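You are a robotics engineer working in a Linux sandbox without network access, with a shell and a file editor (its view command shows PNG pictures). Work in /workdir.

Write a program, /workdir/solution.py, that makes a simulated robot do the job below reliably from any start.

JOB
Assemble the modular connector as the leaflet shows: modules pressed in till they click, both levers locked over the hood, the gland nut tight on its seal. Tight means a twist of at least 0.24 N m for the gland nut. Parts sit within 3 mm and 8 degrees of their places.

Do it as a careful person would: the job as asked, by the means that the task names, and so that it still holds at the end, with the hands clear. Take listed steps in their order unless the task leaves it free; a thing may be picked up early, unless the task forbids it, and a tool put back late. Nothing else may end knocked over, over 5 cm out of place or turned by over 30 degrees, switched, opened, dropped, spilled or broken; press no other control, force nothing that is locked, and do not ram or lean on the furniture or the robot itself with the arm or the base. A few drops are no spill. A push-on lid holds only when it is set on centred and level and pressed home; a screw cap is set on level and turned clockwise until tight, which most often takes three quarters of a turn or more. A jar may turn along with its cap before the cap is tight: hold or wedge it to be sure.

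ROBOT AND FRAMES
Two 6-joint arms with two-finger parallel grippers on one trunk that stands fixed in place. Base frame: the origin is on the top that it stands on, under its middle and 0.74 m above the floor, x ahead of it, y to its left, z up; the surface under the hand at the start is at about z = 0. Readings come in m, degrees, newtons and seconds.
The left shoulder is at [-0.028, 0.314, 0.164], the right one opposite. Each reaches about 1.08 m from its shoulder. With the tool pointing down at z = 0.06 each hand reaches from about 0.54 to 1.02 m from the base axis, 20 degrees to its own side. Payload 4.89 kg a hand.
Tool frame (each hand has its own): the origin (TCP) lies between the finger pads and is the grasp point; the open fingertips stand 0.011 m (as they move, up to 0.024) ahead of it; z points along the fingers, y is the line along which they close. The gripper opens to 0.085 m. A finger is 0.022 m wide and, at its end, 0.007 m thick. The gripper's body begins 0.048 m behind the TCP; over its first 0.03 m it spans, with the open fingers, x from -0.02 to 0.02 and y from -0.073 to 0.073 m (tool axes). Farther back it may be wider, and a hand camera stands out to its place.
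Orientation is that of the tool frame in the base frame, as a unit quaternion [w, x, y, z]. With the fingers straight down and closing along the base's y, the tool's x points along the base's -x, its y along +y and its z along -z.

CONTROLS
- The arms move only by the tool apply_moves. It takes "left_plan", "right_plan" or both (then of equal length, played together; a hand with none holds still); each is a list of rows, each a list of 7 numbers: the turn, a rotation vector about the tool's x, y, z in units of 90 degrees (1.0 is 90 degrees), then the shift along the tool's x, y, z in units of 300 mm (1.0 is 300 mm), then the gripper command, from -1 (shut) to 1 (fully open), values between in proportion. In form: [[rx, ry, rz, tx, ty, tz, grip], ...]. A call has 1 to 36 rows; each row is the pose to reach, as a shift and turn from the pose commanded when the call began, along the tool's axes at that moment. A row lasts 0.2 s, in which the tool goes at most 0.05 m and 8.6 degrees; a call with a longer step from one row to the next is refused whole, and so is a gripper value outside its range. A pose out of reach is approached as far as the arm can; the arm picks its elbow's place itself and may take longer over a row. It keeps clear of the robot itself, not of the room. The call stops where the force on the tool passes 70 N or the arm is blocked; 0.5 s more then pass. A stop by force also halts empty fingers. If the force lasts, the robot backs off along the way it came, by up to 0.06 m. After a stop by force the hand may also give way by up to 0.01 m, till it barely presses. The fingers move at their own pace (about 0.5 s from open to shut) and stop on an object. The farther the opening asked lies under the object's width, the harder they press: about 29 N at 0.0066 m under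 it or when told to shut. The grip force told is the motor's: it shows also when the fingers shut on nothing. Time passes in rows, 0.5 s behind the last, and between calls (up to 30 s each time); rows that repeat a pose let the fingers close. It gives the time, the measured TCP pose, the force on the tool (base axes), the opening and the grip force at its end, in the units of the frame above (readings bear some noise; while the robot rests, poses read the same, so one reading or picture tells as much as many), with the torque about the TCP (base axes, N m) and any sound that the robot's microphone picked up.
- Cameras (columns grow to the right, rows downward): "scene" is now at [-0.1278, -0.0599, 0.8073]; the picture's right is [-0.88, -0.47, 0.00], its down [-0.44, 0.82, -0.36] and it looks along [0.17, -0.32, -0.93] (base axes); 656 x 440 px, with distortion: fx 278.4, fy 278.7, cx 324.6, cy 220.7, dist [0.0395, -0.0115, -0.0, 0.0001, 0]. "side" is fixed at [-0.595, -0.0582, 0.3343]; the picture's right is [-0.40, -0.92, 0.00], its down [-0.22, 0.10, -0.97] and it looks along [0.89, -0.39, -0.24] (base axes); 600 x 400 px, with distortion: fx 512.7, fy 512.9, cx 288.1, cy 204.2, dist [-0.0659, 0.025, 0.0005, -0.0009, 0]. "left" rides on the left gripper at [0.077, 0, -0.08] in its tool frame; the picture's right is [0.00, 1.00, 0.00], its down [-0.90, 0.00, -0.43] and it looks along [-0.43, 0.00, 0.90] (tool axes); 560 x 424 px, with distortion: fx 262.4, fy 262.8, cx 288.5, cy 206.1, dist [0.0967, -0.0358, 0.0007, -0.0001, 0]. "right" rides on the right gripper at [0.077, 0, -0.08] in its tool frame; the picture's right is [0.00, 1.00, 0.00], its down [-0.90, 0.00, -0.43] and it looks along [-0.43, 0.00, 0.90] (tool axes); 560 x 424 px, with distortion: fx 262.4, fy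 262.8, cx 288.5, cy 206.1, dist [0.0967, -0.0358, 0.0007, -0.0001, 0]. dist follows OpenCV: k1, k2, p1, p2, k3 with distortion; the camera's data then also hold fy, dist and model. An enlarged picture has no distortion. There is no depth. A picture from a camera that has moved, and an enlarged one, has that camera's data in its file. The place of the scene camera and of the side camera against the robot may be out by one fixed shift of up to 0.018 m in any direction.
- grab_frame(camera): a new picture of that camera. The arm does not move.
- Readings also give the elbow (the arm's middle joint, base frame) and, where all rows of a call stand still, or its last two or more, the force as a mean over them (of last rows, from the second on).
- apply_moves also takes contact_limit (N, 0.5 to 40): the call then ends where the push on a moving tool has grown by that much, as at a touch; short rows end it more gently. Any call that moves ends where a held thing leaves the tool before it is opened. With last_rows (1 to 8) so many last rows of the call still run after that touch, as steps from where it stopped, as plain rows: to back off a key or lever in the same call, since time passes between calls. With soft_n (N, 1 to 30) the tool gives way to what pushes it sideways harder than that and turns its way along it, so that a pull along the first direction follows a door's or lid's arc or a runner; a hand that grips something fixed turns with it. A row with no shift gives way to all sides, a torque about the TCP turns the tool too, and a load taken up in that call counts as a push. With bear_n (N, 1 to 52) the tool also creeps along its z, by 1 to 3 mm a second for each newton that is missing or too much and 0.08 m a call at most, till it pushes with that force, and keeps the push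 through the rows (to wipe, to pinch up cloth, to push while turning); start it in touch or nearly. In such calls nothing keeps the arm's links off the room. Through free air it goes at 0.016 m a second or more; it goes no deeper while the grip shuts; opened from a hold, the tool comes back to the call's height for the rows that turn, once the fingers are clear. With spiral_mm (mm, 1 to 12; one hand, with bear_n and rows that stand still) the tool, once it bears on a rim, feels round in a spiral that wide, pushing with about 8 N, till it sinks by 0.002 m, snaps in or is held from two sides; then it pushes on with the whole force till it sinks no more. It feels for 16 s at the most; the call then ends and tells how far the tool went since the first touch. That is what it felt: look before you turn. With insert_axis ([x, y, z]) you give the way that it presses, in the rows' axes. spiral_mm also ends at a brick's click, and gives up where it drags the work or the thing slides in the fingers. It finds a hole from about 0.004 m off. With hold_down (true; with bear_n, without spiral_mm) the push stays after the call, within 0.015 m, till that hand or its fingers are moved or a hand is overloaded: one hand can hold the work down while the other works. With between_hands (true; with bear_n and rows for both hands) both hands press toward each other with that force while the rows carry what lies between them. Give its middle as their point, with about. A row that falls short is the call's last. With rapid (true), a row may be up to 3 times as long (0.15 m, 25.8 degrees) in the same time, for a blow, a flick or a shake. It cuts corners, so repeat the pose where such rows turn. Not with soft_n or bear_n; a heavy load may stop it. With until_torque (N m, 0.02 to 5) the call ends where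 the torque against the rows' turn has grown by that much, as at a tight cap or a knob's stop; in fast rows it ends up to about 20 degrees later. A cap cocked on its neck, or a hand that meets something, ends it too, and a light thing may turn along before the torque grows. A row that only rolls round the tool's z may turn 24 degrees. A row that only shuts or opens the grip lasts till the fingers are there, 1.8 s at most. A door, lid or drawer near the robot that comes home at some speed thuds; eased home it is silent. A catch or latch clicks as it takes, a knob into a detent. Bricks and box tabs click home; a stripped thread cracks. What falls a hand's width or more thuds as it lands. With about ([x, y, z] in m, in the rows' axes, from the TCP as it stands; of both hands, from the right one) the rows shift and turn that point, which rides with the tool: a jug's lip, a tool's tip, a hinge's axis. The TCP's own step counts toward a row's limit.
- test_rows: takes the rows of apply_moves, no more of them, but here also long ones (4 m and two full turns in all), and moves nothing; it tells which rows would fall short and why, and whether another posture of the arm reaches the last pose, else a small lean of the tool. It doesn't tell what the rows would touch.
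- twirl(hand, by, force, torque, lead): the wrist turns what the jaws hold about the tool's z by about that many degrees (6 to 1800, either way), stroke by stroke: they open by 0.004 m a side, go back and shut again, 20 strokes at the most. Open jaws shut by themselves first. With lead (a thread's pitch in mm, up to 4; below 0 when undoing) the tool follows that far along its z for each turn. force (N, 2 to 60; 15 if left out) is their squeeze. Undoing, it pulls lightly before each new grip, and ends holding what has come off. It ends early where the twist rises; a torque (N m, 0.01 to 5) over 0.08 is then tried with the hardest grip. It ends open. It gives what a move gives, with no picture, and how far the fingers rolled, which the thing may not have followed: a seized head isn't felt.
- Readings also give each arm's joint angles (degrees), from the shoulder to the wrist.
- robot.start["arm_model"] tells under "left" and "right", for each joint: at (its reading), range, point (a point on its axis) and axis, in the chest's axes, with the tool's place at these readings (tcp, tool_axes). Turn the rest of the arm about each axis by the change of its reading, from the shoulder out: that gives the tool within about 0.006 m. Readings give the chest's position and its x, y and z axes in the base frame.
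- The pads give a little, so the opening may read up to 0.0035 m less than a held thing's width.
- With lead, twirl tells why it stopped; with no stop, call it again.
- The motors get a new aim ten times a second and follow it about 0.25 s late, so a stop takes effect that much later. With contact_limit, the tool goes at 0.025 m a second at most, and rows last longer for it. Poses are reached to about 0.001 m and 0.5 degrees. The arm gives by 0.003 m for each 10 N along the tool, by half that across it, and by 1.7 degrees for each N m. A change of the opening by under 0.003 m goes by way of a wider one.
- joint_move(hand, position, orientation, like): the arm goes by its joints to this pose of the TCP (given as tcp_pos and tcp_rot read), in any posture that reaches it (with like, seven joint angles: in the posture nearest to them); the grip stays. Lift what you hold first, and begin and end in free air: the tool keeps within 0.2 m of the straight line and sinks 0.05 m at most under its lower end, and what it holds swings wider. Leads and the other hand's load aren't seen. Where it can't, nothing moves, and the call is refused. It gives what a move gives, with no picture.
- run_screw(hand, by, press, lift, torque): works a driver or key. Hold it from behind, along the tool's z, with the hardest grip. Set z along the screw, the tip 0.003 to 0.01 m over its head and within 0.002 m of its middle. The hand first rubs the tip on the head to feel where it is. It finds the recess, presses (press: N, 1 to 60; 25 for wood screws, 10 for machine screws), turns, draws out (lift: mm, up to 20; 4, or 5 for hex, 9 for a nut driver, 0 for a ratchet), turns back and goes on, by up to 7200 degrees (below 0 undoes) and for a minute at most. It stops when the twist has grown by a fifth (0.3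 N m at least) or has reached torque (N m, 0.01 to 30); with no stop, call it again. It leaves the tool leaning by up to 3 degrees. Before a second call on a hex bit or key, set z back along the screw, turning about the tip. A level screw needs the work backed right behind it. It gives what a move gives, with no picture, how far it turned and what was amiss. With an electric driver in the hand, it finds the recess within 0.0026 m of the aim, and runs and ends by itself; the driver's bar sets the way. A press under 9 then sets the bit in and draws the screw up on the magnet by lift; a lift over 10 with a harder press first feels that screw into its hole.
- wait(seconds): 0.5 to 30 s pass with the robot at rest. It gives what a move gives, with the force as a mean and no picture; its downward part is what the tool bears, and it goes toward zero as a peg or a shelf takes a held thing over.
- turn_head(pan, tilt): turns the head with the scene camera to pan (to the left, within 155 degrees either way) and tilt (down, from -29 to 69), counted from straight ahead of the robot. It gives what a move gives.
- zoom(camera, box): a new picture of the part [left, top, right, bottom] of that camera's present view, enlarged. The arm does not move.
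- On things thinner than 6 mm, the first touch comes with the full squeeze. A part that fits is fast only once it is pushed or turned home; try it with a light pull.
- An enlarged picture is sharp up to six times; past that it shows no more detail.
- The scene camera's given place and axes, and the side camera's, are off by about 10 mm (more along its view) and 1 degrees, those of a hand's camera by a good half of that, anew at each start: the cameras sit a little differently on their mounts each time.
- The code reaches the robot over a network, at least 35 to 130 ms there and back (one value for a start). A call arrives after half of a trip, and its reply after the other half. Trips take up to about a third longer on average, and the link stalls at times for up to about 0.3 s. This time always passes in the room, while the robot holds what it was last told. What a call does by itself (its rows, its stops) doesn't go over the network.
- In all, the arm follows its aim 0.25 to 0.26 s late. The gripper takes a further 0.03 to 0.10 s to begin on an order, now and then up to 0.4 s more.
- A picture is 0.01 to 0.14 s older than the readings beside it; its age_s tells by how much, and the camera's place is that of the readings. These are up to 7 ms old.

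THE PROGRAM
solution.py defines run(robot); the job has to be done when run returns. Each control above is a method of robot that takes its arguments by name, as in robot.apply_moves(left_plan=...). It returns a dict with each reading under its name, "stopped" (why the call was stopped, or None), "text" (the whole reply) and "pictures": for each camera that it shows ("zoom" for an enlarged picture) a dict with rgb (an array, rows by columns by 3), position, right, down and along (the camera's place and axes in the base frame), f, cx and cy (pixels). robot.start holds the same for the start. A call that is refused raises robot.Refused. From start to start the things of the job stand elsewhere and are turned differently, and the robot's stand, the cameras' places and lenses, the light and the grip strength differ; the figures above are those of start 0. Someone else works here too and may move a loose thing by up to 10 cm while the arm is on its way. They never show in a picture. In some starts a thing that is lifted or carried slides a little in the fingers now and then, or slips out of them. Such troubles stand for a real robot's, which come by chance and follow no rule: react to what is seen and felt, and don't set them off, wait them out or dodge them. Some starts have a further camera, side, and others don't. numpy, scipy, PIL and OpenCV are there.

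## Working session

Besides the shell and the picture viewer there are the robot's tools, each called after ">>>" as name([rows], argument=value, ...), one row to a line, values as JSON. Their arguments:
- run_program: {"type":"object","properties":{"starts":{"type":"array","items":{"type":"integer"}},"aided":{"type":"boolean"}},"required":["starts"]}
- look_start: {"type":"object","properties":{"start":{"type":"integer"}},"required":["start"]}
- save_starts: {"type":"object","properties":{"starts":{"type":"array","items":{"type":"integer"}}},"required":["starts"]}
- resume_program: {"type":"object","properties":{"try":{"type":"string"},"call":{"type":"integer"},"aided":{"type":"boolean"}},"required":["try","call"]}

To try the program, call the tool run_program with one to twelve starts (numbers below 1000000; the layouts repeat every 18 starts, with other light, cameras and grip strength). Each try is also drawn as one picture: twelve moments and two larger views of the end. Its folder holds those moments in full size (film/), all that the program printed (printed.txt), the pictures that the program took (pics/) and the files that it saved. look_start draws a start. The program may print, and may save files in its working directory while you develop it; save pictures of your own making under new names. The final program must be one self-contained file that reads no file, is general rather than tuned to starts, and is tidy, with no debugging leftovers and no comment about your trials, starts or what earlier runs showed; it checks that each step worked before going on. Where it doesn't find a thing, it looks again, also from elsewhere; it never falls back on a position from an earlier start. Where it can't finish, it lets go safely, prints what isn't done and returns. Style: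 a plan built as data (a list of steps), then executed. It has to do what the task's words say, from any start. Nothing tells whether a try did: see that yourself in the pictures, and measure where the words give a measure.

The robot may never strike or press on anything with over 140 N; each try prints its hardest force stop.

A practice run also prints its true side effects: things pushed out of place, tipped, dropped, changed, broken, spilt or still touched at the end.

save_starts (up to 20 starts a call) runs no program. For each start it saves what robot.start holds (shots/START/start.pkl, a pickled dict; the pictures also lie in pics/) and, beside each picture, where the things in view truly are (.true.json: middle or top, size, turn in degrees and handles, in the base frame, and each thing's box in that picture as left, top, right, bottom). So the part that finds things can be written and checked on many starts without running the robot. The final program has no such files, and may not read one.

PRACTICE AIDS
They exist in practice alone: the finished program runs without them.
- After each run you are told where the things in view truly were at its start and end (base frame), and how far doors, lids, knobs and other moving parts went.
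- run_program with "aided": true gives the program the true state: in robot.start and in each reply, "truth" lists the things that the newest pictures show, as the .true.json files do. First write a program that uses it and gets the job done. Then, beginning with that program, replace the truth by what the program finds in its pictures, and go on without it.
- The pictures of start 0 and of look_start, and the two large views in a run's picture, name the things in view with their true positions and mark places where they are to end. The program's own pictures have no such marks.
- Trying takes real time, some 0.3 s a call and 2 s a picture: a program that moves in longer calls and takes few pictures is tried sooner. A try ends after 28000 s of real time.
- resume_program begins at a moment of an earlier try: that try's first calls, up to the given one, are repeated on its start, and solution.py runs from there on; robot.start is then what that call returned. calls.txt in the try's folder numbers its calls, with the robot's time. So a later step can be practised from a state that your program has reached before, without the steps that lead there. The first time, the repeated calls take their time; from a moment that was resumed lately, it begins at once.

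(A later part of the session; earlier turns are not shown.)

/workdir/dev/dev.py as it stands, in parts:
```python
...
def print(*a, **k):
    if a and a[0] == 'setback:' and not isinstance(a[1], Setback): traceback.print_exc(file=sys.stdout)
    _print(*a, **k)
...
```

View /workdir/tmp/a.jpg

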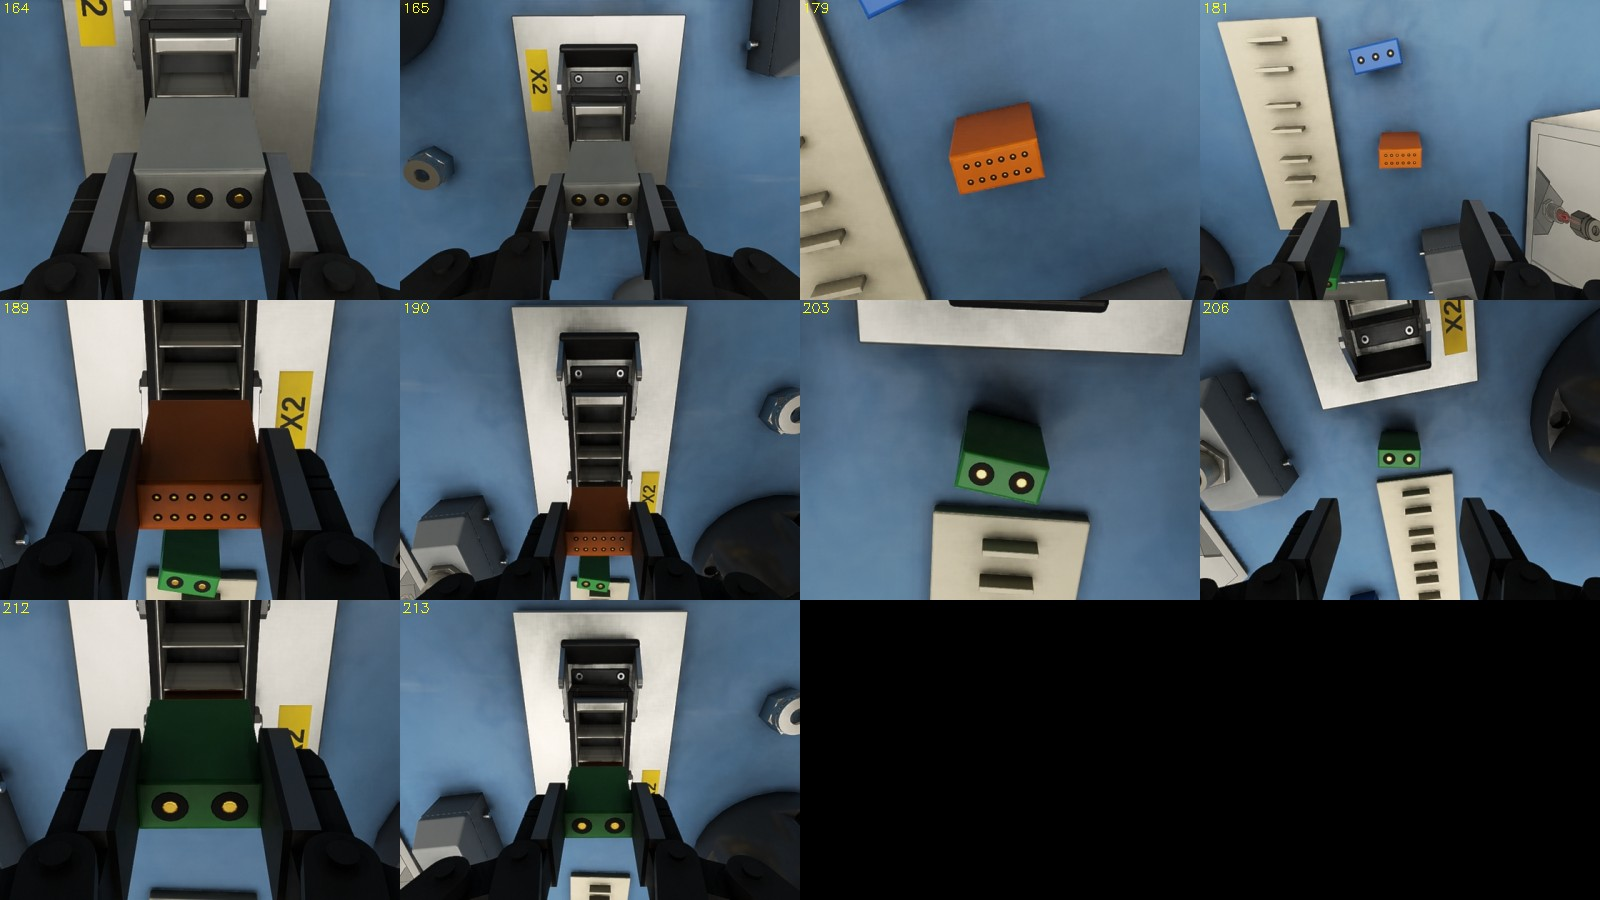

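```bash
cd /workdir/tmp; python3 -c "
import cv2,numpy as np
ims=[cv2.imread('../runs/039_start502/film/'+n) for n in ('09_640s.png','10_792s.png','11_952s.png')]
print(ims[0].shape)
z=[cv2.imread('../runs/039_start502/pics/%d_zoom.png'%n) for n in (250,252)]
print(z[0].shape)
cv2.imwrite('a.jpg',np.hstack(ims))
"
```

```text
(400, 640, 3)
(420, 560, 3)
```

View /workdir/tmp/a.jpg

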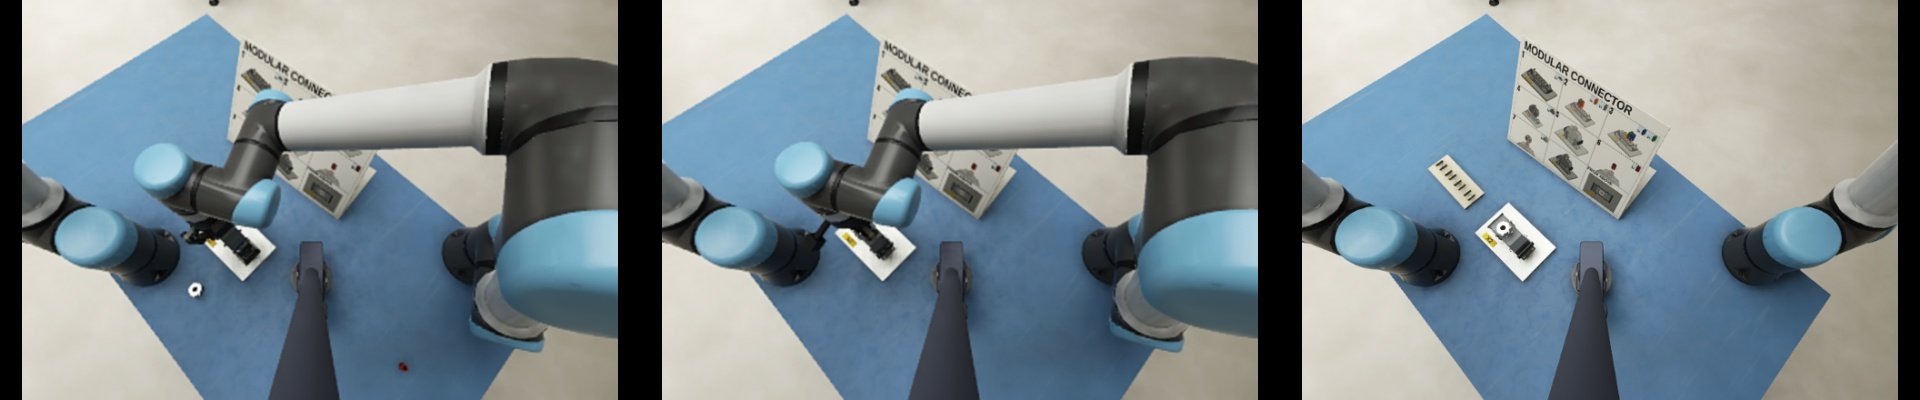

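```bash
cd /workdir; cat src/50_looking.py src/55_finding.py; cat build.sh; ls dev; cat tmp/lib.py | head -30
```

```text
# ---------------------------------------------------------------- looking for things

POLE = solid(ring(19, 100), ring(19, 700) - 0.122 * X)     # the mast as far up as the head's camera sees it


def robot_outlines(cell):
    """The robot as convex sets of points."""
    outlines = [body.corners for body in MAST[:2] + [POLE]]
    for arm in cell.arms:
        outlines.append(np.vstack([ring(77, 0), ring(62, 230)]) + arm.chain.base * [1, 1, 0])
        for centres, radii in arm.chain.links(arm.stance):
            outlines += [centre + 1.2 * radius * BEVELS for centre, radius in zip(centres, radii)]
        for side in arm.pose @ HALF_TURNS @ shift(0, arm.width / 2, fingertip(arm.width)):
            outlines += [carry(side, slab(-11, 11, 0, 7.5, 0, -37.5)),
                         carry(side, np.vstack([slab(-11, 11, 7, 14, -20), slab(-19, 19, 2, 31, -42, -65)]))]
    return outlines


def mask_for(cell, view, thing):
    """Keep the robot and the other things out of what the view is asked about this thing."""
    margin = 0.0012 if view.camera.calibrated and view.camera is not cell.camera else 0.003
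    others = [(other, body.corners) for other in cell.things.values() if other is not thing and other.pose is not None
              for body in other.solids()]
    view.cover[:], view.taken[:] = 9, 0
    if thing.colour == "grey" and thing.shape.grips:     # the floor is grey too
        view.paint(view.taken, [cell.table.corners * (X + Y)], 0, 1)
        view.taken ^= 1
    tall = [points for _, points in others if np.ptp(points[:, 2]) > 0.012]
    view.paint(view.cover, view.robot_outlines + tall, margin)
    view.paint(view.cover, [carry(arm.pose @ inv(arm.hold), arm.load.shape.corners)
                            for arm in cell.arms if arm.load not in (None, thing)], 0.003)
    alike = [points for other, points in others if other.colour == thing.colour]
    view.paint(view.taken, alike + [foot.corners for foot in cell.feet if thing.colour == "grey"], margin, 1)
    return view


def hand_view(cell, arm, middle, radius):
    """A picture from the hand's camera, enlarged to hold a ball of that radius."""
    point = carry(inv(arm.pose @ HAND_MOUNT @ nudge(arm.camera.error)), middle[None])[0]
    zoom = np.clip(arm.camera.size[1] / 2 / (arm.camera.f * radius / point[2]), 1, 5)
    picture = cell.robot.zoom(camera=arm.name, box=arm.camera.box(point, zoom))["pictures"]["zoom"]
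    return View(arm.camera, picture, arm.pose @ HAND_MOUNT, robot_outlines(cell))


def scene_view(cell):
    """The whole bench from the head's camera, pieced together from enlarged pictures."""
    cell.call("turn_head", pan=0, tilt=69)
    camera, zoom = cell.camera, 2.6
    low, high = camera.centre - camera.f * np.array([0.92, 0.52]), camera.centre + camera.f * np.array([0.92, 0.7])
    low, high = np.maximum(low, 0), np.minimum(high, camera.size)
    tile = camera.size * ((high - low) / camera.size).max() * 0.52
    f, centre, size = camera.f * zoom, (camera.centre - low - 5) * zoom, ((high - low - 10) * zoom).astype(int)
    total, weight = 0, 1e-6
    for corner in itertools.product(*zip(low, high - tile)):
        box = np.r_[corner, corner + tile].round(1).tolist()
        picture = cell.robot.zoom(camera="scene", box=box)["pictures"]["zoom"]
        scale = f / picture["f"]
        warp = np.c_[scale * np.eye(2), centre - 0.5 - scale * np.array([picture["cx"] - 0.5, picture["cy"] - 0.5])]
        fade = np.outer(*(np.bartlett(n + 2)[1:-1] for n in picture["rgb"].shape[:2]))
        total = total + cv2.warpAffine(picture["rgb"] * fade[..., None], warp, tuple(size))
        weight = weight + cv2.warpAffine(fade, warp, tuple(size))[..., None]
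    pose = shift(*picture["position"]) @ turn(rotvec(np.c_[picture["right"], picture["down"], picture["along"]]))
    return View(camera, dict(rgb=total / weight, f=f, cx=centre[0], cy=centre[1]), pose, robot_outlines(cell))


def viewpoints(cell, arm, middle, radius, ignore=(), earlier=(), slant=25, side=0 * X, off_centre=0.0):
    """Tool poses with a clear sight of a place, the best first: unlike the earlier views, or from a given side."""
    nearest = 0.17 + 0.6 * radius
    yaws, leans, backs = (grid.ravel() for grid in np.meshgrid(np.arange(0, 360, 20), [3, 25, 45], [0, 0.07, 0.18]))
    eyes = shift(*middle) @ turn(Z, yaws) @ turn(X, 180 - leans) @ shift(off_centre, 0, -nearest - backs)
    tools = eyes @ inv(HAND_MOUNT)
    stances = arm.chain.stance(tools)
    usable = arm.can_swing(stances) & (arm.room(stances, OPEN, travelling=True) > LEEWAY)
    eyes, tools, stances = eyes[usable], tools[usable], stances[usable]
    if not len(tools):
        return tools
    shares = np.linspace(0.1, 0.9, 12)
    cone = middle + shares[:, None] * (eyes[:, None, :3, 3] - middle), min(radius, 0.03) * (1 - shares)
    sight = np.min([clearance(cell.solids(ignore) + MAST, *cone), spacing(*cone, *joined(arm.chain.links(stances)[:4])),
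                    spacing(*cone, *joined(arm.other.chain.links(arm.other.stance)))], 0)
    costs = arm.effort(tools) + abs(leans[usable] - slant) / 20 + 3 * backs[usable] + 150 * (0.003 - sight).clip(0)
    costs += 10 * np.any([body.hides(eyes[:, :3, 3], middle) for body in cell.solids(ignore)], 0)
    costs += 6 * eyes[:, :3, 2] @ side
    for view in earlier:
        costs += 1.5 * ramp(gap(view.pose, eyes)[1], 100, 0) + ramp(eyes[:, :3, 2] @ view.pose[:3, 2], 0.8, 1)
    return tools[np.argsort(costs)]


def look_at(cell, arm, middle, radius, **wishes):
    """Take a picture of a place; None if the arm can't get there."""
    arm.other.park()
    for tool in viewpoints(cell, arm, middle, radius, **wishes)[:6]:
        if arm.can_travel(tool):
            arm.opening = OPEN
            arm.travel(tool)
            return hand_view(cell, arm, middle, radius)
    return None


# ---------------------------------------------------------------- finding things

MEASURED, SIGHTED, GUESSED = 0.001, 0.004, 0.012     # degrees of doubt about a pose


def calibrate_scene_camera(cell, view):
    """Find how the head's camera really sits from the round feet of the mast and the arms."""
    bases = [shift(*arm.chain.base[:2]) for arm in cell.arms]
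    feet = Thing("feet", Shape(
        solids=[solid(ring(48, 0, 78))] + [solid(ring(75.7, 0, 1, sides=36)).at(base) for base in bases],
        clutter=[MAST[1], POLE] + [solid(ring(66, 20, 200)).at(base) for base in bases]), "grey")
    guesses = [fit([view], feet, pose, NEAR_TABLE, 0.02) for pose in shift(*places_around(0 * X, 0.045, 0.02).T)]
    first_pose = max(guesses, key=lambda pose: edge_score(view, feet, pose))
    fit([view], feet, shift(), np.zeros(6), first_poses=[first_pose])
    view.camera.calibrated = edge_score(view, feet, shift()) > 0.6
    view.camera.error *= view.camera.calibrated


def calibrate_hand_camera(cell, arm):
    """Find how a hand's camera really sits, and with it the housing's pose, from several sides."""
    housing, tried, views, first_poses = cell.housing, [], [], []
    for off_centre, slant in ((0, 25), (0.08, 25), (-0.08, 25), (0, 3), (0, 45), (0.05, 3), (-0.05, 45), (0, 25)):
        view = len(views) < 5 and look_at(cell, arm, housing.centre, 0.13, ignore=[housing], earlier=tried,
                                          slant=slant, off_centre=off_centre)
        if view:
            tried.append(mask_for(cell, view, housing))
            score, pose = likeliest([view], housing, poses_near(housing, 0.03), NEAR_TABLE, count=2)
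            if score > 0.65:
                views.append(view)
                first_poses.append(pose)
    if len(views) >= 3:
        pose = fit(views, housing, housing.pose, ON_TABLE, 0.003, first_poses=first_poses)
        arm.camera.calibrated = min(edge_score(view, housing, pose) for view in views) > 0.5
    if not arm.camera.calibrated:
        arm.camera.error = np.zeros(6)
        raise Setback(f"the {arm.name} camera's views of the housing do not agree")
    cell.note(housing, pose, MEASURED)


def find_table(cell, view):
    """Widen the known table top by what the view shows of it."""
    places = places_around(0 * X, 1.15, 0.006)
    bare, in_sight = mask_for(cell, view, cell.housing).share(
        carry(inv(view.pose), places[:, None] + ring(8, 0, sides=6)), "table")
    outline = np.vstack([places[bare * in_sight > 0.95], cell.table.corners * (X + Y)])
    outline = outline[ConvexHull(outline[:, :2]).vertices]
    cell.table = solid(outline - Z, outline + Z)


def table_places(cell, step, margin=0.0):
    return np.vstack([places[cell.table.distance(places) < -margin]
                      for places in np.array_split(places_around(0 * X, 1.15, step), 50)])


def perches(cell, thing, places):
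    """The places on top of whatever stands at these places on the table."""
    layers = [places[:0]]
    for body in cell.solids([thing]):
        roofs = body.planes[body.planes[:, 2] > 0.01]
        under = places[norm(places - body.corners.mean(0)) < norm(np.ptp(body.corners, axis=0))]
        tops = under + (-(under @ roofs[:, :3].T + roofs[:, 3]) / roofs[:, 2]).min(1, keepdims=True) * Z
        layers.append(tops[(body.distance(tops) < 0.1 * MM) & (tops[:, 2] < 0.13)])
    return np.vstack(layers)


def possible_poses(cell, view, thing, places, raised=(False, True), leaning=(False,)):
    """Rough poses for a thing at these places: on the table, or raised on other things or in its seat."""
    spots = np.vstack([perches(cell, thing, places) if up else places for up in raised])
    if thing.shape.grips:
        spots = spots[clearance(cell.feet, spots[:, None] + 0.01 * Z) > 0.3 * thing.shape.radius - 0.002]
        spots = spots[clearance(cell.solids([thing]), spots[:, None] + 0.003 * Z) > -0.006]
    poses = [resting_poses(view, thing, spots, lean) for lean in leaning]
    if any(raised) and cell.housing.pose is not None and (norm(places - cell.housing.pose[:3, 3]) < 0.02).any():
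        poses += [shift(z=height) @ cell.housing.pose @ thing.seats for height in np.arange(0, thing.rim, 0.003)]
    return np.concatenate(poses)


def best_sighting(cell, view, thing, raised, nearby):
    """The quality and pose of the thing's best fit in a view, and the thing."""
    places = table_places(cell, thing.shape.step)
    if nearby and thing.whereabouts is not None:
        places = places[norm((places - thing.whereabouts)[:, :2]) < 0.3]
    return *likeliest([view], thing, possible_poses(cell, mask_for(cell, view, thing), thing, places, [raised])), thing


def sight_things(cell, view):
    """Search a view for the things that are missing: clear finds first, then faint ones near their whereabouts.

    Of things alike in colour and size, the one that fits best is settled first.
    """
    for least, raised in itertools.product((0.72, 0.55), (False, True)):
        sought = [thing for thing in cell.missing if thing.shape.grips or not raised]
        while sought:
            finds = [best_sighting(cell, view, thing, raised, nearby=least < 0.72) for thing in sought
                     if thing.colour == sought[0].colour and abs(thing.shape.radius - sought[0].shape.radius) < 0.01]
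            score, pose, thing = max(finds, key=lambda found: found[0])
            sought.remove(thing)
            if score > (least if thing.colour == "grey" and thing.shape.grips else 0.45):
                sure = score > 0.72 and view.camera.calibrated and not raised
                cell.note(thing, pose, SIGHTED if sure else GUESSED)


def look_elsewhere(cell, places, odds):
    """Send a hand's camera to where the missing things most likely are; the odds for that place go down."""
    known = [thing.centre for thing in cell.things.values() if thing.pose is not None]
    hints = [(thing.whereabouts, 0.1) for thing in cell.missing if thing.whereabouts is not None]
    hint, scatter = [*hints, (np.mean(known, 0), 0.2)][0]
    nearness, surroundings = np.exp(-norm((places - hint)[:, :2]) / scatter), KDTree(places).query(places, 45)[1]
    for _ in range(12):
        middle = places[((nearness * odds)[surroundings].sum(1) * odds ** 0.1).argmax()]
        odds[norm(places - middle) < 0.06] *= 0.3
        for arm in sorted(cell.arms, key=lambda arm: abs(norm(arm.chain.base - middle) - 0.55)):
            if view := look_at(cell, arm, middle + 0.01 * Z, 0.15):
                return view
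    return None


def look_closer(cell):
    """Settle what the first sight has left in doubt."""
    for arm in sorted(cell.arms, key=lambda arm: norm(arm.chain.base - cell.housing.centre)):
        if not arm.camera.calibrated:
            calibrate_hand_camera(cell, arm)
    for part in cell.things.values():
        if part.shape.grips and part.pose is not None and part.fitted is None and part.doubt == GUESSED:
            inspect(cell, part)
            if part.pose is not None:
                part.fitted = seat_taken(cell, part)


def seat_taken(cell, part):
    """The seat into which the part has sunk, if it has."""
    poses = inv(cell.housing.pose) @ part.pose @ part.shape.twins
    offset = min(inv(part.seats[0]) @ poses, key=lambda offset: norm(rotvec(offset)))
    yaw = yaw_of(offset) if len(part.seats) > 1 else 0
    if norm(offset[:2, 3]) < 0.003 and offset[2, 3] < part.slack and gap(offset, turn(Z, yaw))[1] < 8:
        return part.seats[0] @ turn(Z, yaw)
    return None


def survey(cell, _=None):
    """Find everything afresh: with the head's camera, then with the hands' where that one cannot see."""
    for arm in cell.arms:
        if cell.things["leaflet"].pose is None and arm.pose[2, 3] < 0.33:
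            arm.glide(shift(z=0.34 - arm.pose[2, 3]) @ arm.aim)
    for arm in sorted(cell.arms, key=lambda arm: arm.stance[0]):
        arm.park()
    view = scene_view(cell)
    if not cell.camera.calibrated:
        calibrate_scene_camera(cell, view)
    for thing in cell.things.values():
        thing.pose = None
    find_table(cell, view)
    places = table_places(cell, 0.02, margin=-0.1)
    odds = np.where(cell.table.distance(places) < 0, 1, 0.2 * ~view.shows(carry(inv(view.pose), places)))
    odds *= clearance(cell.feet, places[:, None]) > 0.005
    for _ in range(25):
        sight_things(cell, view)
        if cell.things["leaflet"].pose is None:
            break
        bare, in_sight = mask_for(cell, view, cell.housing).share(
            carry(inv(view.pose), places[:, None] + ring(20, 0, sides=12)), "table", anywhere=True)
        odds *= np.maximum((1 - bare * in_sight) ** 2 * (1 - 0.6 * in_sight), 0.01)
        odds *= clearance(cell.things["leaflet"].solids(), places[:, None]) > 0.003
        if cell.housing.pose is not None:
            look_closer(cell)
        if not cell.missing:
            return
        if not (view := look_elsewhere(cell, places, odds)):
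            break
        find_table(cell, view)
    raise Setback("not found: " + ", ".join(thing.name for thing in cell.missing))


def measure(cell, views, part):
    """The quality and pose of the best fit of a part near its known place: resting, or else leaning."""
    places = places_around(part.centre, 0.03, part.shape.step)
    score, pose = likeliest(views, part, possible_poses(cell, views[0], part, places))
    if len(views) > 1:
        poses = np.concatenate([possible_poses(cell, views[-1], part, places, leaning=(False, True)), part.pose[None]])
        free_score, free_pose = likeliest(views, part, poses, ANYHOW)
        if free_score > score + 0.05:
            return free_score, free_pose
    return score, pose


def contacts_shown(views, part):
    """How well contacts show on a module's top and on its foot; NaN for an end that is not in sight."""
    scores = np.full(2, np.nan)
    for (k, pose), view in itertools.product(enumerate([part.pose, part.pose @ END_FOR_END]), views):
        top = inv(view.pose) @ pose @ shift(z=0.042)
        if unit(inv(top)[:3, 3])[2] > 0.4 and view.shows(carry(top, ring(6, 0))).mean() > 0.6:
            pose = fit([view], part.close_up, pose, ANYHOW / 100, 0.0015)
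            scores[k] = np.fmax(scores[k], edge_score(view, part.close_up, pose, marks_only=True))
    return scores


def inspect(cell, part):
    """Measure a part's pose from close by; its pose becomes None if it is not there."""
    takers = [take.arm for take in direct_takes(cell, part, part.pose)[:1]]
    arms = sorted(cell.arms, key=lambda arm: (arm not in takers, arm is not cell.working_arm))
    views, score, ends = [], 0, None
    for sign in (1, -1, 1, -1):
        lying = abs(part.pose[2, 2]) < 0.7
        side = sign * part.pose[:3, 2] * lying
        view = next(filter(None, (look_at(cell, arm, part.centre, part.shape.radius + 0.03, ignore=[part],
                                          earlier=views, slant=45 if lying else 25, side=side) for arm in arms)), None)
        if view is None:
            break
        views.append(mask_for(cell, view, part))
        score, pose = measure(cell, views, part)
        if score < 0.35:
            break
        part.pose = pose @ END_FOR_END if part.shape is MODULE and pose[:3, 2] @ part.pose[:3, 2] < -0.5 else pose
        ends = contacts_shown(views, part) if part.shape is MODULE else np.array([1, 0])
        stands = score > 0.8 and tilt_of(pose) < 1 and pose[2, 3] < 0.003
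        if (score > 0.72 if len(views) > 1 else stands) and not np.isnan(ends).all():
            break
    if score < 0.55 or np.isnan(ends).all():
        part.pose = None
    else:
        cell.note(part, part.pose @ END_FOR_END if np.nan_to_num(ends, nan=0.45).argmax() else part.pose, MEASURED)


def glance(cell, arm, middle):
    """A last look before the hand goes down. What is no longer in its place goes missing."""
    view = hand_view(cell, arm, middle, 0.12)
    for thing in cell.things.values():
        if thing.pose is not None and thing.fitted is None:
            bare, in_sight = core_share(mask_for(cell, view, thing), thing, thing.pose, "table")
            if bare > 0.5 and in_sight > 0.4:
                if not (arm.load and thing.shape.grips):
                    raise Setback(f"the {thing.name} is no longer in its place")
                thing.pose = None
    return view


def confirm(cell, view, thing):
    """Bring the pose of the thing under the hand up to date."""
    mask_for(cell, view, thing)
    fits = [fit([view], thing.close_up, shift(*offset) @ thing.pose, ON_TABLE / 10, 0.003)
            for offset in places_around(0 * X, 0.003, 0.002)]
    pose = max(fits, key=lambda pose: edge_score(view, thing.close_up, pose, faint=1) - 15 * gap(pose, thing.pose)[0])
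    before, after = edge_score(view, thing, thing.pose), edge_score(view, thing, pose)
    if max(before, after) < 0.45:
        raise Setback(f"the {thing.name} is not where it should be")
    if after > before - 0.05:
        cell.note(thing, pose, MEASURED)


def check_load(cell, arm):
    """Measure how the held part has slid or swung between the fingers; False if it cannot be made out."""
    part, expected = arm.load.close_up, arm.pose @ inv(arm.hold)
    view = hand_view(cell, arm, carry(expected, part.shape.centre[None])[0], part.shape.radius + 0.015)
    pads = arm.pose @ shift(z=fingertip(arm.width) - 0.006)

    def slipped(lean, x, drop):
        return shift(z=-drop) @ pads @ shift(x) @ turn(Y, lean) @ inv(pads) @ expected

    drops = np.arange(0, 0.6 * part.shape.radius + 0.002, 0.004)
    slides = itertools.product((0, -4, 4, -15, 15), (0, -0.004, 0.004), drops)
    swings = np.array([*itertools.product(np.r_[-72:-19:4, 20:73:4], np.arange(-8, 9, 2) * MM, np.r_[-0.004, drops])])
    swings = swings[np.argsort(-rough_scores(outline_score, [view], part, slipped(*swings.T), 0.003))[:10]]
    fits = []
    for lean, x, drop in [*slides, *swings]:
        pose = fit([view], part, slipped(lean, x, drop), IN_FINGERS * [1, 1, 1, 1, bool(lean), 1], 0.002, pads)
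        oddness = min(5 * gap(pose, expected)[0], 0.06) + 0.08 * bool(lean) + 0.05 * (abs(lean) > 15)
        fits.append((edge_score(view, part, pose) - oddness, pose))
        if fits[-1][0] > 0.85:
            break
    score, pose = max(fits, key=lambda found: found[0])
    if score > 0.45:
        arm.hold = inv(pose) @ arm.pose
    return score > 0.45
cd /workdir; cat src/*.py dev/dev.py dev/${1:-full}.py > solution.py; python3 -m py_compile solution.py
basic.py
collect.py
cramp.py
cramp1.py
dev.py
drops.py
drops_only.py
e1.py
e2.py
e3.py
e4.py
e5.py
e5b.py
e6.py
e7.py
full.py
gather.py
meas.py
t1.py
import glob as _g, pickle, json, sys, os
for _f in sorted(_g.glob(os.environ.get('SRC','/workdir/src')+'/*.py')): exec(compile(open(_f).read(),_f,'exec'))
def rpose(r,h):
    qq=r[h+'_tcp_rot']; M=shift(*r[h+'_tcp_pos']); M[:3,:3]=Rotation.from_quat(list(qq[1:])+list(qq[:1])).as_matrix(); return M
START0=pickle.load(open('/workdir/shots/0/start.pkl','rb'))
CH={h:Chain(START0['arm_model'][h],START0['chest position']) for h in('left','right')}
def grid(out,ims,cols):
    H,W=ims[0].shape[:2]; ims=[cv2.resize(i,(W,H),interpolation=cv2.INTER_AREA) for i in ims]
    while len(ims)%cols: ims.append(ims[0]*0)
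    cv2.imwrite('/workdir/tmp/'+out+'.jpg',np.vstack([np.hstack(ims[i:i+cols]) for i in range(0,len(ims),cols)]),[1,90])
```

```bash
cd /workdir; awk 'NR>=240 && NR<=270' runs/039_start502/calls.txt | tr '\n' ';'; echo; grep -c . runs/040_start513/calls.txt; grep -n "turn_head" runs/040_start513/calls.txt | tr '\n' ';' | head -c 1500; nproc
```

```text
240 699.5 s apply_moves;241 701.6 s apply_moves;242 706.3 s apply_moves;243 706.4 s zoom;244 707.9 s apply_moves;245 709.5 s apply_moves;246 711.3 s apply_moves;247 714.1 s apply_moves;248 716.5 s apply_moves;249 718.7 s apply_moves;250 728.4 s apply_moves;251 728.4 s zoom;252 731.1 s apply_moves;253 731.1 s zoom;254 732.6 s apply_moves;255 736.3 s apply_moves;256 737.5 s apply_moves;257 740.4 s apply_moves;258 748.7 s apply_moves;259 750.1 s apply_moves;260 750.1 s zoom;261 750.3 s zoom;262 751.8 s apply_moves;263 753.3 s apply_moves;264 754.3 s apply_moves;265 756.8 s apply_moves;266 758.4 s apply_moves;267 760.8 s apply_moves;268 760.9 s zoom;269 765.6 s apply_moves;270 765.7 s zoom;
508
6:6 22.3 s turn_head;148:148 525.6 s turn_head;279:279 849.1 s turn_head;317:317 982.7 s turn_head;333:333 1041.0 s turn_head;349:349 1100.5 s turn_head;365:365 1158.4 s turn_head;381:381 1215.7 s turn_head;397:397 1274.7 s turn_head;413:413 1333.5 s turn_head;429:429 1392.7 s turn_head;445:445 1450.3 s turn_head;461:461 1510.5 s turn_head;477:477 1569.1 s turn_head;493:493 1626.8 s turn_head;2
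```

```bash
cd /workdir; cmp solution.py tmp/clean_039.py && cp -r src tmp/src_039 && cat > solution.py <<'E'
def run(robot):
    robot.grab_frame(camera="right")
    robot.grab_frame(camera="scene")
E
```

```text
(no output)
```

>>> resume_program(try="039_start502", call=249)

```text
start 502: the program ran to its end; ended at 719 s after 2 calls; force stops 0; side effects: none; picture: runs/041_start502/film.png
truly, at the start (base frame, m): connector housing middle [0.101, 0.204, 0.024], turned -133.0 degrees; connector hood middle [0.268, 0.195, 0.037], turned -125.0 degrees; gland seal middle [0.084, -0.007, 0.011], turned -5.0 degrees; orange signal module middle [0.334, 0.325, 0.021], turned 43.0 degrees; green data module middle [0.195, 0.296, 0.021], turned -144.0 degrees; blue air module middle [0.373, 0.38, 0.021], turned -125.0 degrees; gland nut middle [-0.024, 0.286, 0.011], turned 9.0 degrees; leaflet middle [0.364, 0.034, 0.133], turned -128.0 degrees; module board middle [0.276, 0.389, 0.009], turned -135.0 degrees
truly, at the end (base frame, m): connector housing middle [0.101, 0.204, 0.024], turned -133.0 degrees; connector hood middle [0.101, 0.204, 0.077], turned 47.0 degrees; gland seal middle [-0.195, -0.21, 0.011], turned -16.0 degrees; orange signal module middle [0.108, 0.21, 0.045], turned -132.0 degrees; green data module middle [0.095, 0.197, 0.045], turned -133.0 degrees; blue air module middle [0.083, 0.184, 0.045], turned -133.0 degrees; gland nut middle [-0.024, 0.286, 0.011], turned 9.0 degrees; left locking lever middle [0.133, 0.238, 0.049], turned to 0.0 degrees (shut 0.0, open 50.0); right locking lever middle [0.07, 0.169, 0.049], turned to 0.0 degrees (shut 0.0, open 50.0); module board middle [0.276, 0.389,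 0.009], turned -135.0 degrees; leaflet middle [0.364, 0.034, 0.133], turned -128.0 degrees
truly, parts that move: left locking lever turns from 0 (shut) to 50 (open) degrees: 50 at the start, -0 to 50 on the way, 0 at the end; right locking lever turns from 0 (shut) to 50 (open) degrees: 50 at the start, -0 to 50 on the way, 0 at the end
```

```bash
cd /workdir; cp tmp/clean_039.py solution.py; cat dev/dev.py dev/full.py dev/drops_only.py; cat drops.sh
```

```text
import sys, pickle, time, traceback
sys.stdout = open('log.txt', 'w', buffering=1)
np.set_printoptions(suppress=True, precision=3, linewidth=170)
NAMES = {'connector housing':'housing','connector hood':'hood','gland seal':'seal','gland nut':'nut','grey power module':'grey module','orange signal module':'orange module','green data module':'green module','blue air module':'blue module','leaflet':'leaflet','module board':'board'}
class Cap(BaseException): pass
_print = print
def print(*a, **k):
    if a and a[0] == 'setback:' and not isinstance(a[1], Setback): traceback.print_exc(file=sys.stdout)
    _print(*a, **k)
class Spy:
    def __init__(s, r):
        s.r, s.start, s.Refused, s.truth, s.n, s.t0, s.last = r, r.start, r.Refused, {}, 0, time.time(), dict(r.start); s.note(r.start)
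    def note(s, rep):
        for t in rep.get('truth') or []: s.truth[NAMES.get(t['name'], t['name'])] = t
    def __getattr__(s, k):
        def f(**a):
            if time.time() - s.t0 > 2700: raise Cap('dev cap on time')
            rep = getattr(s.r, k)(**a); s.n += 1; s.note(rep); s.last.update(rep)
            o = {k: v for k, v in a.items() if 'plan' not in k}
            if k == 'test_rows' and 'short' in rep['text']: print('   #', s.n, 'TEST', rep['text'][:200])
            if k == 'apply_moves' and (o or rep['stopped'] or rep.get('heard')):
                h = 'left' if 'left_plan' in a else 'right'
                print('   #', s.n, h[0], o, rep[h+'_tcp_pos'], 'F', rep[h+'_contact_force'], 'M', rep[h+'_moment'], 'w', rep[h+'_grip_width'], rep[h+'_finger_force'], (rep['stopped'] or '')[:45], rep.get('heard') or '')
            return rep
        return f
def true_pose(t):
    if t['tilt'] > 45: return shift(*t['centre']) @ turn(Z, t['yaw']) @ turn(Y, 90) @ shift(z=-0.021)
    return shift(*t['centre'][:2], t['foot_top_z'][0]) @ turn(Z, t['yaw'])
def dump(cell, v, tag):
    n = '%03d_%s' % (cell.robot.n, tag.replace(' module', '')); v.tag = n
    cv2.imwrite(n + '.png', np.rint(v.rgb[:, :, ::-1]).astype(np.uint8))
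    pickle.dump(dict(cam=v.camera.name, nominal=v.nominal_pose, f=v.f, cx=v.centre[0]+.5, cy=v.centre[1]+.5, truth=dict(cell.robot.truth), error=v.camera.error, hue=v.camera.table_hue,
        things={n: (t.pose, t.doubt, t.fitted) for n, t in cell.things.items()}, loads=[(a.load and a.load.name, a.hold) for a in cell.arms],
        read={k: x for k, x in cell.readings.items() if k not in ('pictures', 'text', 'truth')}), open(n + '.pkl', 'wb'))

def f1(a): return '[' + ' '.join('%.1f' % x for x in np.ravel(a)) + ']'
def terr(cell, t, pose=None):
    k = cell.robot.truth.get(t.name); pose = t.pose if pose is None else pose
    if pose is None: return 'NONE true %s' % (k and (k['centre'], k['tilt']),)
    c = carry(pose, t.shape.centre[None])[0]
    if k is None: return 'at %s tilt %.0f yaw %.0f' % (f1(c * 1e3), tilt_of(pose), yaw_of(pose))
    return 'err %s z %.0f tilt %.1f/%s yaw %.1f/%.0f' % (f1((c - k['centre']) * 1e3), c[2] * 1e3, tilt_of(pose), k['tilt'], yaw_of(pose), k['yaw'])
_hv, _sv, _in, _cf, _cl, _su, _pk, _sd, _run, _pp, _cs = hand_view, scene_view, inspect, confirm, check_load, survey, pick, set_down, run, put_in_place, check_seated
def hand_view(cell, *a):
    v = _hv(cell, *a); f = sys._getframe(1)
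    if f.f_code.co_name in ('look_at', 'glance'): f = f.f_back
    if f.f_code.co_name == '<genexpr>': f = f.f_back
    t = f.f_locals.get('part') or f.f_locals.get('thing') or f.f_locals.get('housing')
    dump(cell, v, f.f_code.co_name[:7].strip('_') + '_' + (t.name if t else '')); return v
def scene_view(cell):
    v = _sv(cell); dump(cell, v, 'scene')
    if cell.housing.pose is not None:
        for t in cell.missing:
            if k := cell.robot.truth.get(t.name): print('  LOST', t.name, 'in housing frame', f1(carry(inv(cell.housing.pose), np.array([k['centre']])) * 1e3), 'tilt', k['tilt'])
    return v
def inspect(cell, part):
    SCORES.clear(); _in(cell, part); print('  inspect', cell.robot.n, part.name, SCORES, terr(cell, part))
SCORES, _me = [], measure
def measure(*a):
    r = _me(*a); SCORES.append(round(float(r[0]), 2)); return r
def confirm(cell, view, t):
    old = t.pose; _cf(cell, view, t); print('  confirm', cell.robot.n, t.name, f1((t.pose - old)[:2, 3] * 1e3), '%.2f' % edge_score(view, t, t.pose), terr(cell, t))
def check_load(cell, arm):
    old = arm.hold; r = _cl(cell, arm); d = inv(arm.hold) @ old
    print('  load', cell.robot.n, arm.load.name, r, f1((inv(arm.hold) - inv(old))[:3, 3] * 1e3), 'lean %.1f' % rotvec(d)[1], terr(cell, arm.load, arm.pose @ inv(arm.hold))); return r
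def pick(cell, part, take):
    print('  pick', cell.robot.n, part.name, take.arm.name, 'tilt', round(180 - tilt_of(take.tool(part.pose))), 'room', round(take.room, 3), 'w', take.grip.width, 'open', round(take.opening, 3)); _pk(cell, part, take)
_le = look_elsewhere
def look_elsewhere(cell, *unseen):
    cell.looks = getattr(cell, 'looks', 0) + 1
    if cell.looks > 55: raise Cap('dev cap on looks: ' + str([t.name for t in cell.missing]))
    return _le(cell, *unseen)
def tracer(frame, event, arg):
    if event == 'return' and (names := WATCH.get(frame.f_code.co_name)):
        try: print('  =', frame.f_code.co_name, f1(eval(names, globals(), dict(frame.f_locals))))
        except Exception: pass
WATCH = {'push_home': 'proud*1e3', 'lock_lever': 'left*1e3, arm.stance[3:5].max()', 'fit_nut': 'back, forth, turned, twist*100', 'check_seated': 'gap(pose, part.pose)[0]*1e3, edge_score(view, part, pose)*100', 'put_in_place': '(arm.pose - tool)[:3, 3]*1e3'}
def run(robot):
    spy = Spy(robot); M = sys.monitoring; M.use_tool_id(3, 'w')
    M.register_callback(3, M.events.PY_RETURN, lambda code, off, val: tracer(sys._getframe(1), 'return', val))
    for f in (push_home, lock_lever, fit_nut, _cs, _pp): M.set_local_events(3, f.__code__, M.events.PY_RETURN)
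    try: _run(spy)
    except Exception: traceback.print_exc(file=sys.stdout)
    print('real', round(time.time() - spy.t0), 'cpu', round(time.process_time()), 'MB', __import__('resource').getrusage(0).ru_maxrss // 1024)
    sys.__stdout__.write([l for l in open('log.txt') if l.startswith(('done', 'real'))][-2:][0])
    sys.__stdout__.write(''.join(l for l in open('log.txt') if l.startswith(('setback', 'real', 'Trace', 'Runtime'))).replace('setback: the ', '').replace(' out of the fingers', '').replace(' module', '').replace('\n', '; ')[:400])
_hu = Arm.held_up
def held_up(s, reason):
    L = sys._getframe(1).f_locals
    print('  HELD', s.cell.robot.n, reason[:20], 'w', s.width, 'stance', f1(s.stance * [1, 100, 100, 1, 1, 1]), s.reading('joint angles'))
    if 'last' in L:
        print('     want', f1(s.chain.stance(L['last']) * [1, 100, 100, 1, 1, 1]), 'from', f1(s.chain.stance(L['poses'][0]) * [1, 100, 100, 1, 1, 1]), L['count'], s.cell.readings['text'][:300].replace('\n', ' '))
        pickle.dump((L['poses'], L['count'], s.name, {k: x for k, x in s.cell.readings.items() if k != 'pictures'}), open('held%d.pkl' % s.cell.robot.n, 'wb'))
    return _hu(s, reason)
Arm.held_up = held_up
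_so = Arm.set_opening
def set_opening(s, opening):
    _so(s, opening)
    if opening == 0 and sys._getframe(1).f_code.co_name == 'pick': print('   shut', s.cell.robot.n, s.width, s.force)
Arm.set_opening = set_opening

DROP = dict(left=None, dice=None, seen={})
_pk2, _get = pick, Spy.__getattr__
def pick(cell, part, take):
    DROP['dice'] = dice = DROP['dice'] or np.random.default_rng(int(cell.camera.f * 1000) + SALT)
    DROP.update(left=None, cell=cell)
    if dice.random() < CHANCE.get(part.name, CHANCE['']) and part.name not in DROP['seen']: DROP['left'] = int(dice.integers(*ROWS))
    _pk2(cell, part, take)
def spy_get(s, k):
    f = _get(s, k)
    def g(**a):
        h = 'left' if 'left_plan' in a else 'right'
        arm = DROP['left'] is not None and DROP['cell'].arms[h == 'right']
        if arm and arm.load and 'bear_n' not in a:
            rows = np.array(a[h + '_plan']); n = DROP['left']; DROP['left'] -= len(rows)
            if DROP['left'] < 0:
                DROP['left'] = None; DROP['seen'][arm.load.name] = 1
                rows = rows[:n + 3]; rows[n:, 6] = 2 * (arm.width + 0.004) / OPEN - 1
                f(**{h + '_plan': rows.tolist()}); rep = dict(f(**{h + '_plan': [[0] * 6 + [-1]] * 2}))
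                print('  DROP', arm.load.name, rep[h + '_tcp_pos'], rep[h + '_grip_width'])
                rep['stopped'] = 'the held thing left the tool'; return rep
        return f(**a)
    return g if k == 'apply_moves' else f
Spy.__getattr__ = spy_get
cd /workdir; (cat dev/full.py dev/drops_only.py; echo "$1") > dev/drops.py; bash build.sh drops
```

```bash
cd /workdir; awk '$4=="zoom"{ if (p==$1-1) printf "%s(%s) ", $1,$2; p=$1}' runs/039_start502/calls.txt; cat > solution.py <<'E'
def run(robot):
    for c in ("right","left","scene","side"):
        try:
            r = robot.grab_frame(camera=c)
            print([(t["name"], t["centre"], t["yaw"], t["tilt"]) for t in r["truth"] if "grey" in t["name"]])
        except Exception as e: print(e)
E
```

```text
8(25.6) 9(25.7) 10(25.8) 87(326.8) 109(406.4) 131(477.0) 154(520.1) 176(558.0) 198(597.7) 221(642.2) 261(750.3) 279(782.9) 
```

>>> resume_program(try="039_start502", call=210, aided=true)

```text
start 502: the program ran to its end; ended at 621 s after 4 calls; force stops 0; side effects: none; picture: runs/042_start502/film.png
truly, at the start (base frame, m): connector housing middle [0.101, 0.204, 0.024], turned -133.0 degrees; connector hood middle [0.268, 0.195, 0.037], turned -125.0 degrees; gland seal middle [0.084, -0.007, 0.011], turned -5.0 degrees; orange signal module middle [0.334, 0.325, 0.021], turned 43.0 degrees; green data module middle [0.195, 0.296, 0.021], turned -144.0 degrees; blue air module middle [0.373, 0.38, 0.021], turned -125.0 degrees; gland nut middle [-0.024, 0.286, 0.011], turned 9.0 degrees; leaflet middle [0.364, 0.034, 0.133], turned -128.0 degrees; module board middle [0.276, 0.389, 0.009], turned -135.0 degrees
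truly, at the end (base frame, m): connector housing middle [0.101, 0.204, 0.024], turned -133.0 degrees; connector hood middle [0.268, 0.195, 0.037], turned -125.0 degrees; gland seal middle [-0.195, -0.21, 0.011], turned -16.0 degrees; grey power module middle [0.12, 0.224, 0.045], turned 48.0 degrees; orange signal module middle [0.108, 0.21, 0.045], turned -132.0 degrees; green data module middle [0.095, 0.197, 0.045], turned -132.0 degrees; blue air module middle [0.083, 0.184, 0.045], turned -133.0 degrees; gland nut middle [-0.024, 0.286, 0.011], turned 9.0 degrees; left locking lever middle [0.142, 0.248, 0.026], turned to 50.0 degrees (shut 0.0, open 50.0); leaflet middle [0.364, 0.034, 0.133], turned -128.0 degrees; right locking lever middle [0.061, 0.16, 0.026], turned to 50.0 degrees (shut 0.0, open 50.0); module board middle [0.276, 0.389, 0.009], turned -135.0 degrees
truly, parts that move: left locking lever turns from 0 (shut) to 50 (open) degrees: 50 at the start, 50 to 50 on the way, 50 at the end; right locking lever turns from 0 (shut) to 50 (open) degrees: 50 at the start, 50 to 50 on the way, 50 at the end
[('grey power module', [0.12, 0.224, 0.045], 48.0, 0)]
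[('grey power module', [0.12, 0.224, 0.045], 48.0, 0)]
[('grey power module', [0.12, 0.224, 0.045], 48.0, 0)]
[('grey power module', [0.12, 0.224, 0.045], 48.0, 0)]
```

```bash
cd /workdir; cp tmp/clean_039.py solution.py; cat runs/042_start502/printed.txt
```

```text
[('grey power module', [0.12, 0.224, 0.045], 48.0, 0)]
[('grey power module', [0.12, 0.224, 0.045], 48.0, 0)]
[('grey power module', [0.12, 0.224, 0.045], 48.0, 0)]
[('grey power module', [0.12, 0.224, 0.045], 48.0, 0)]
```

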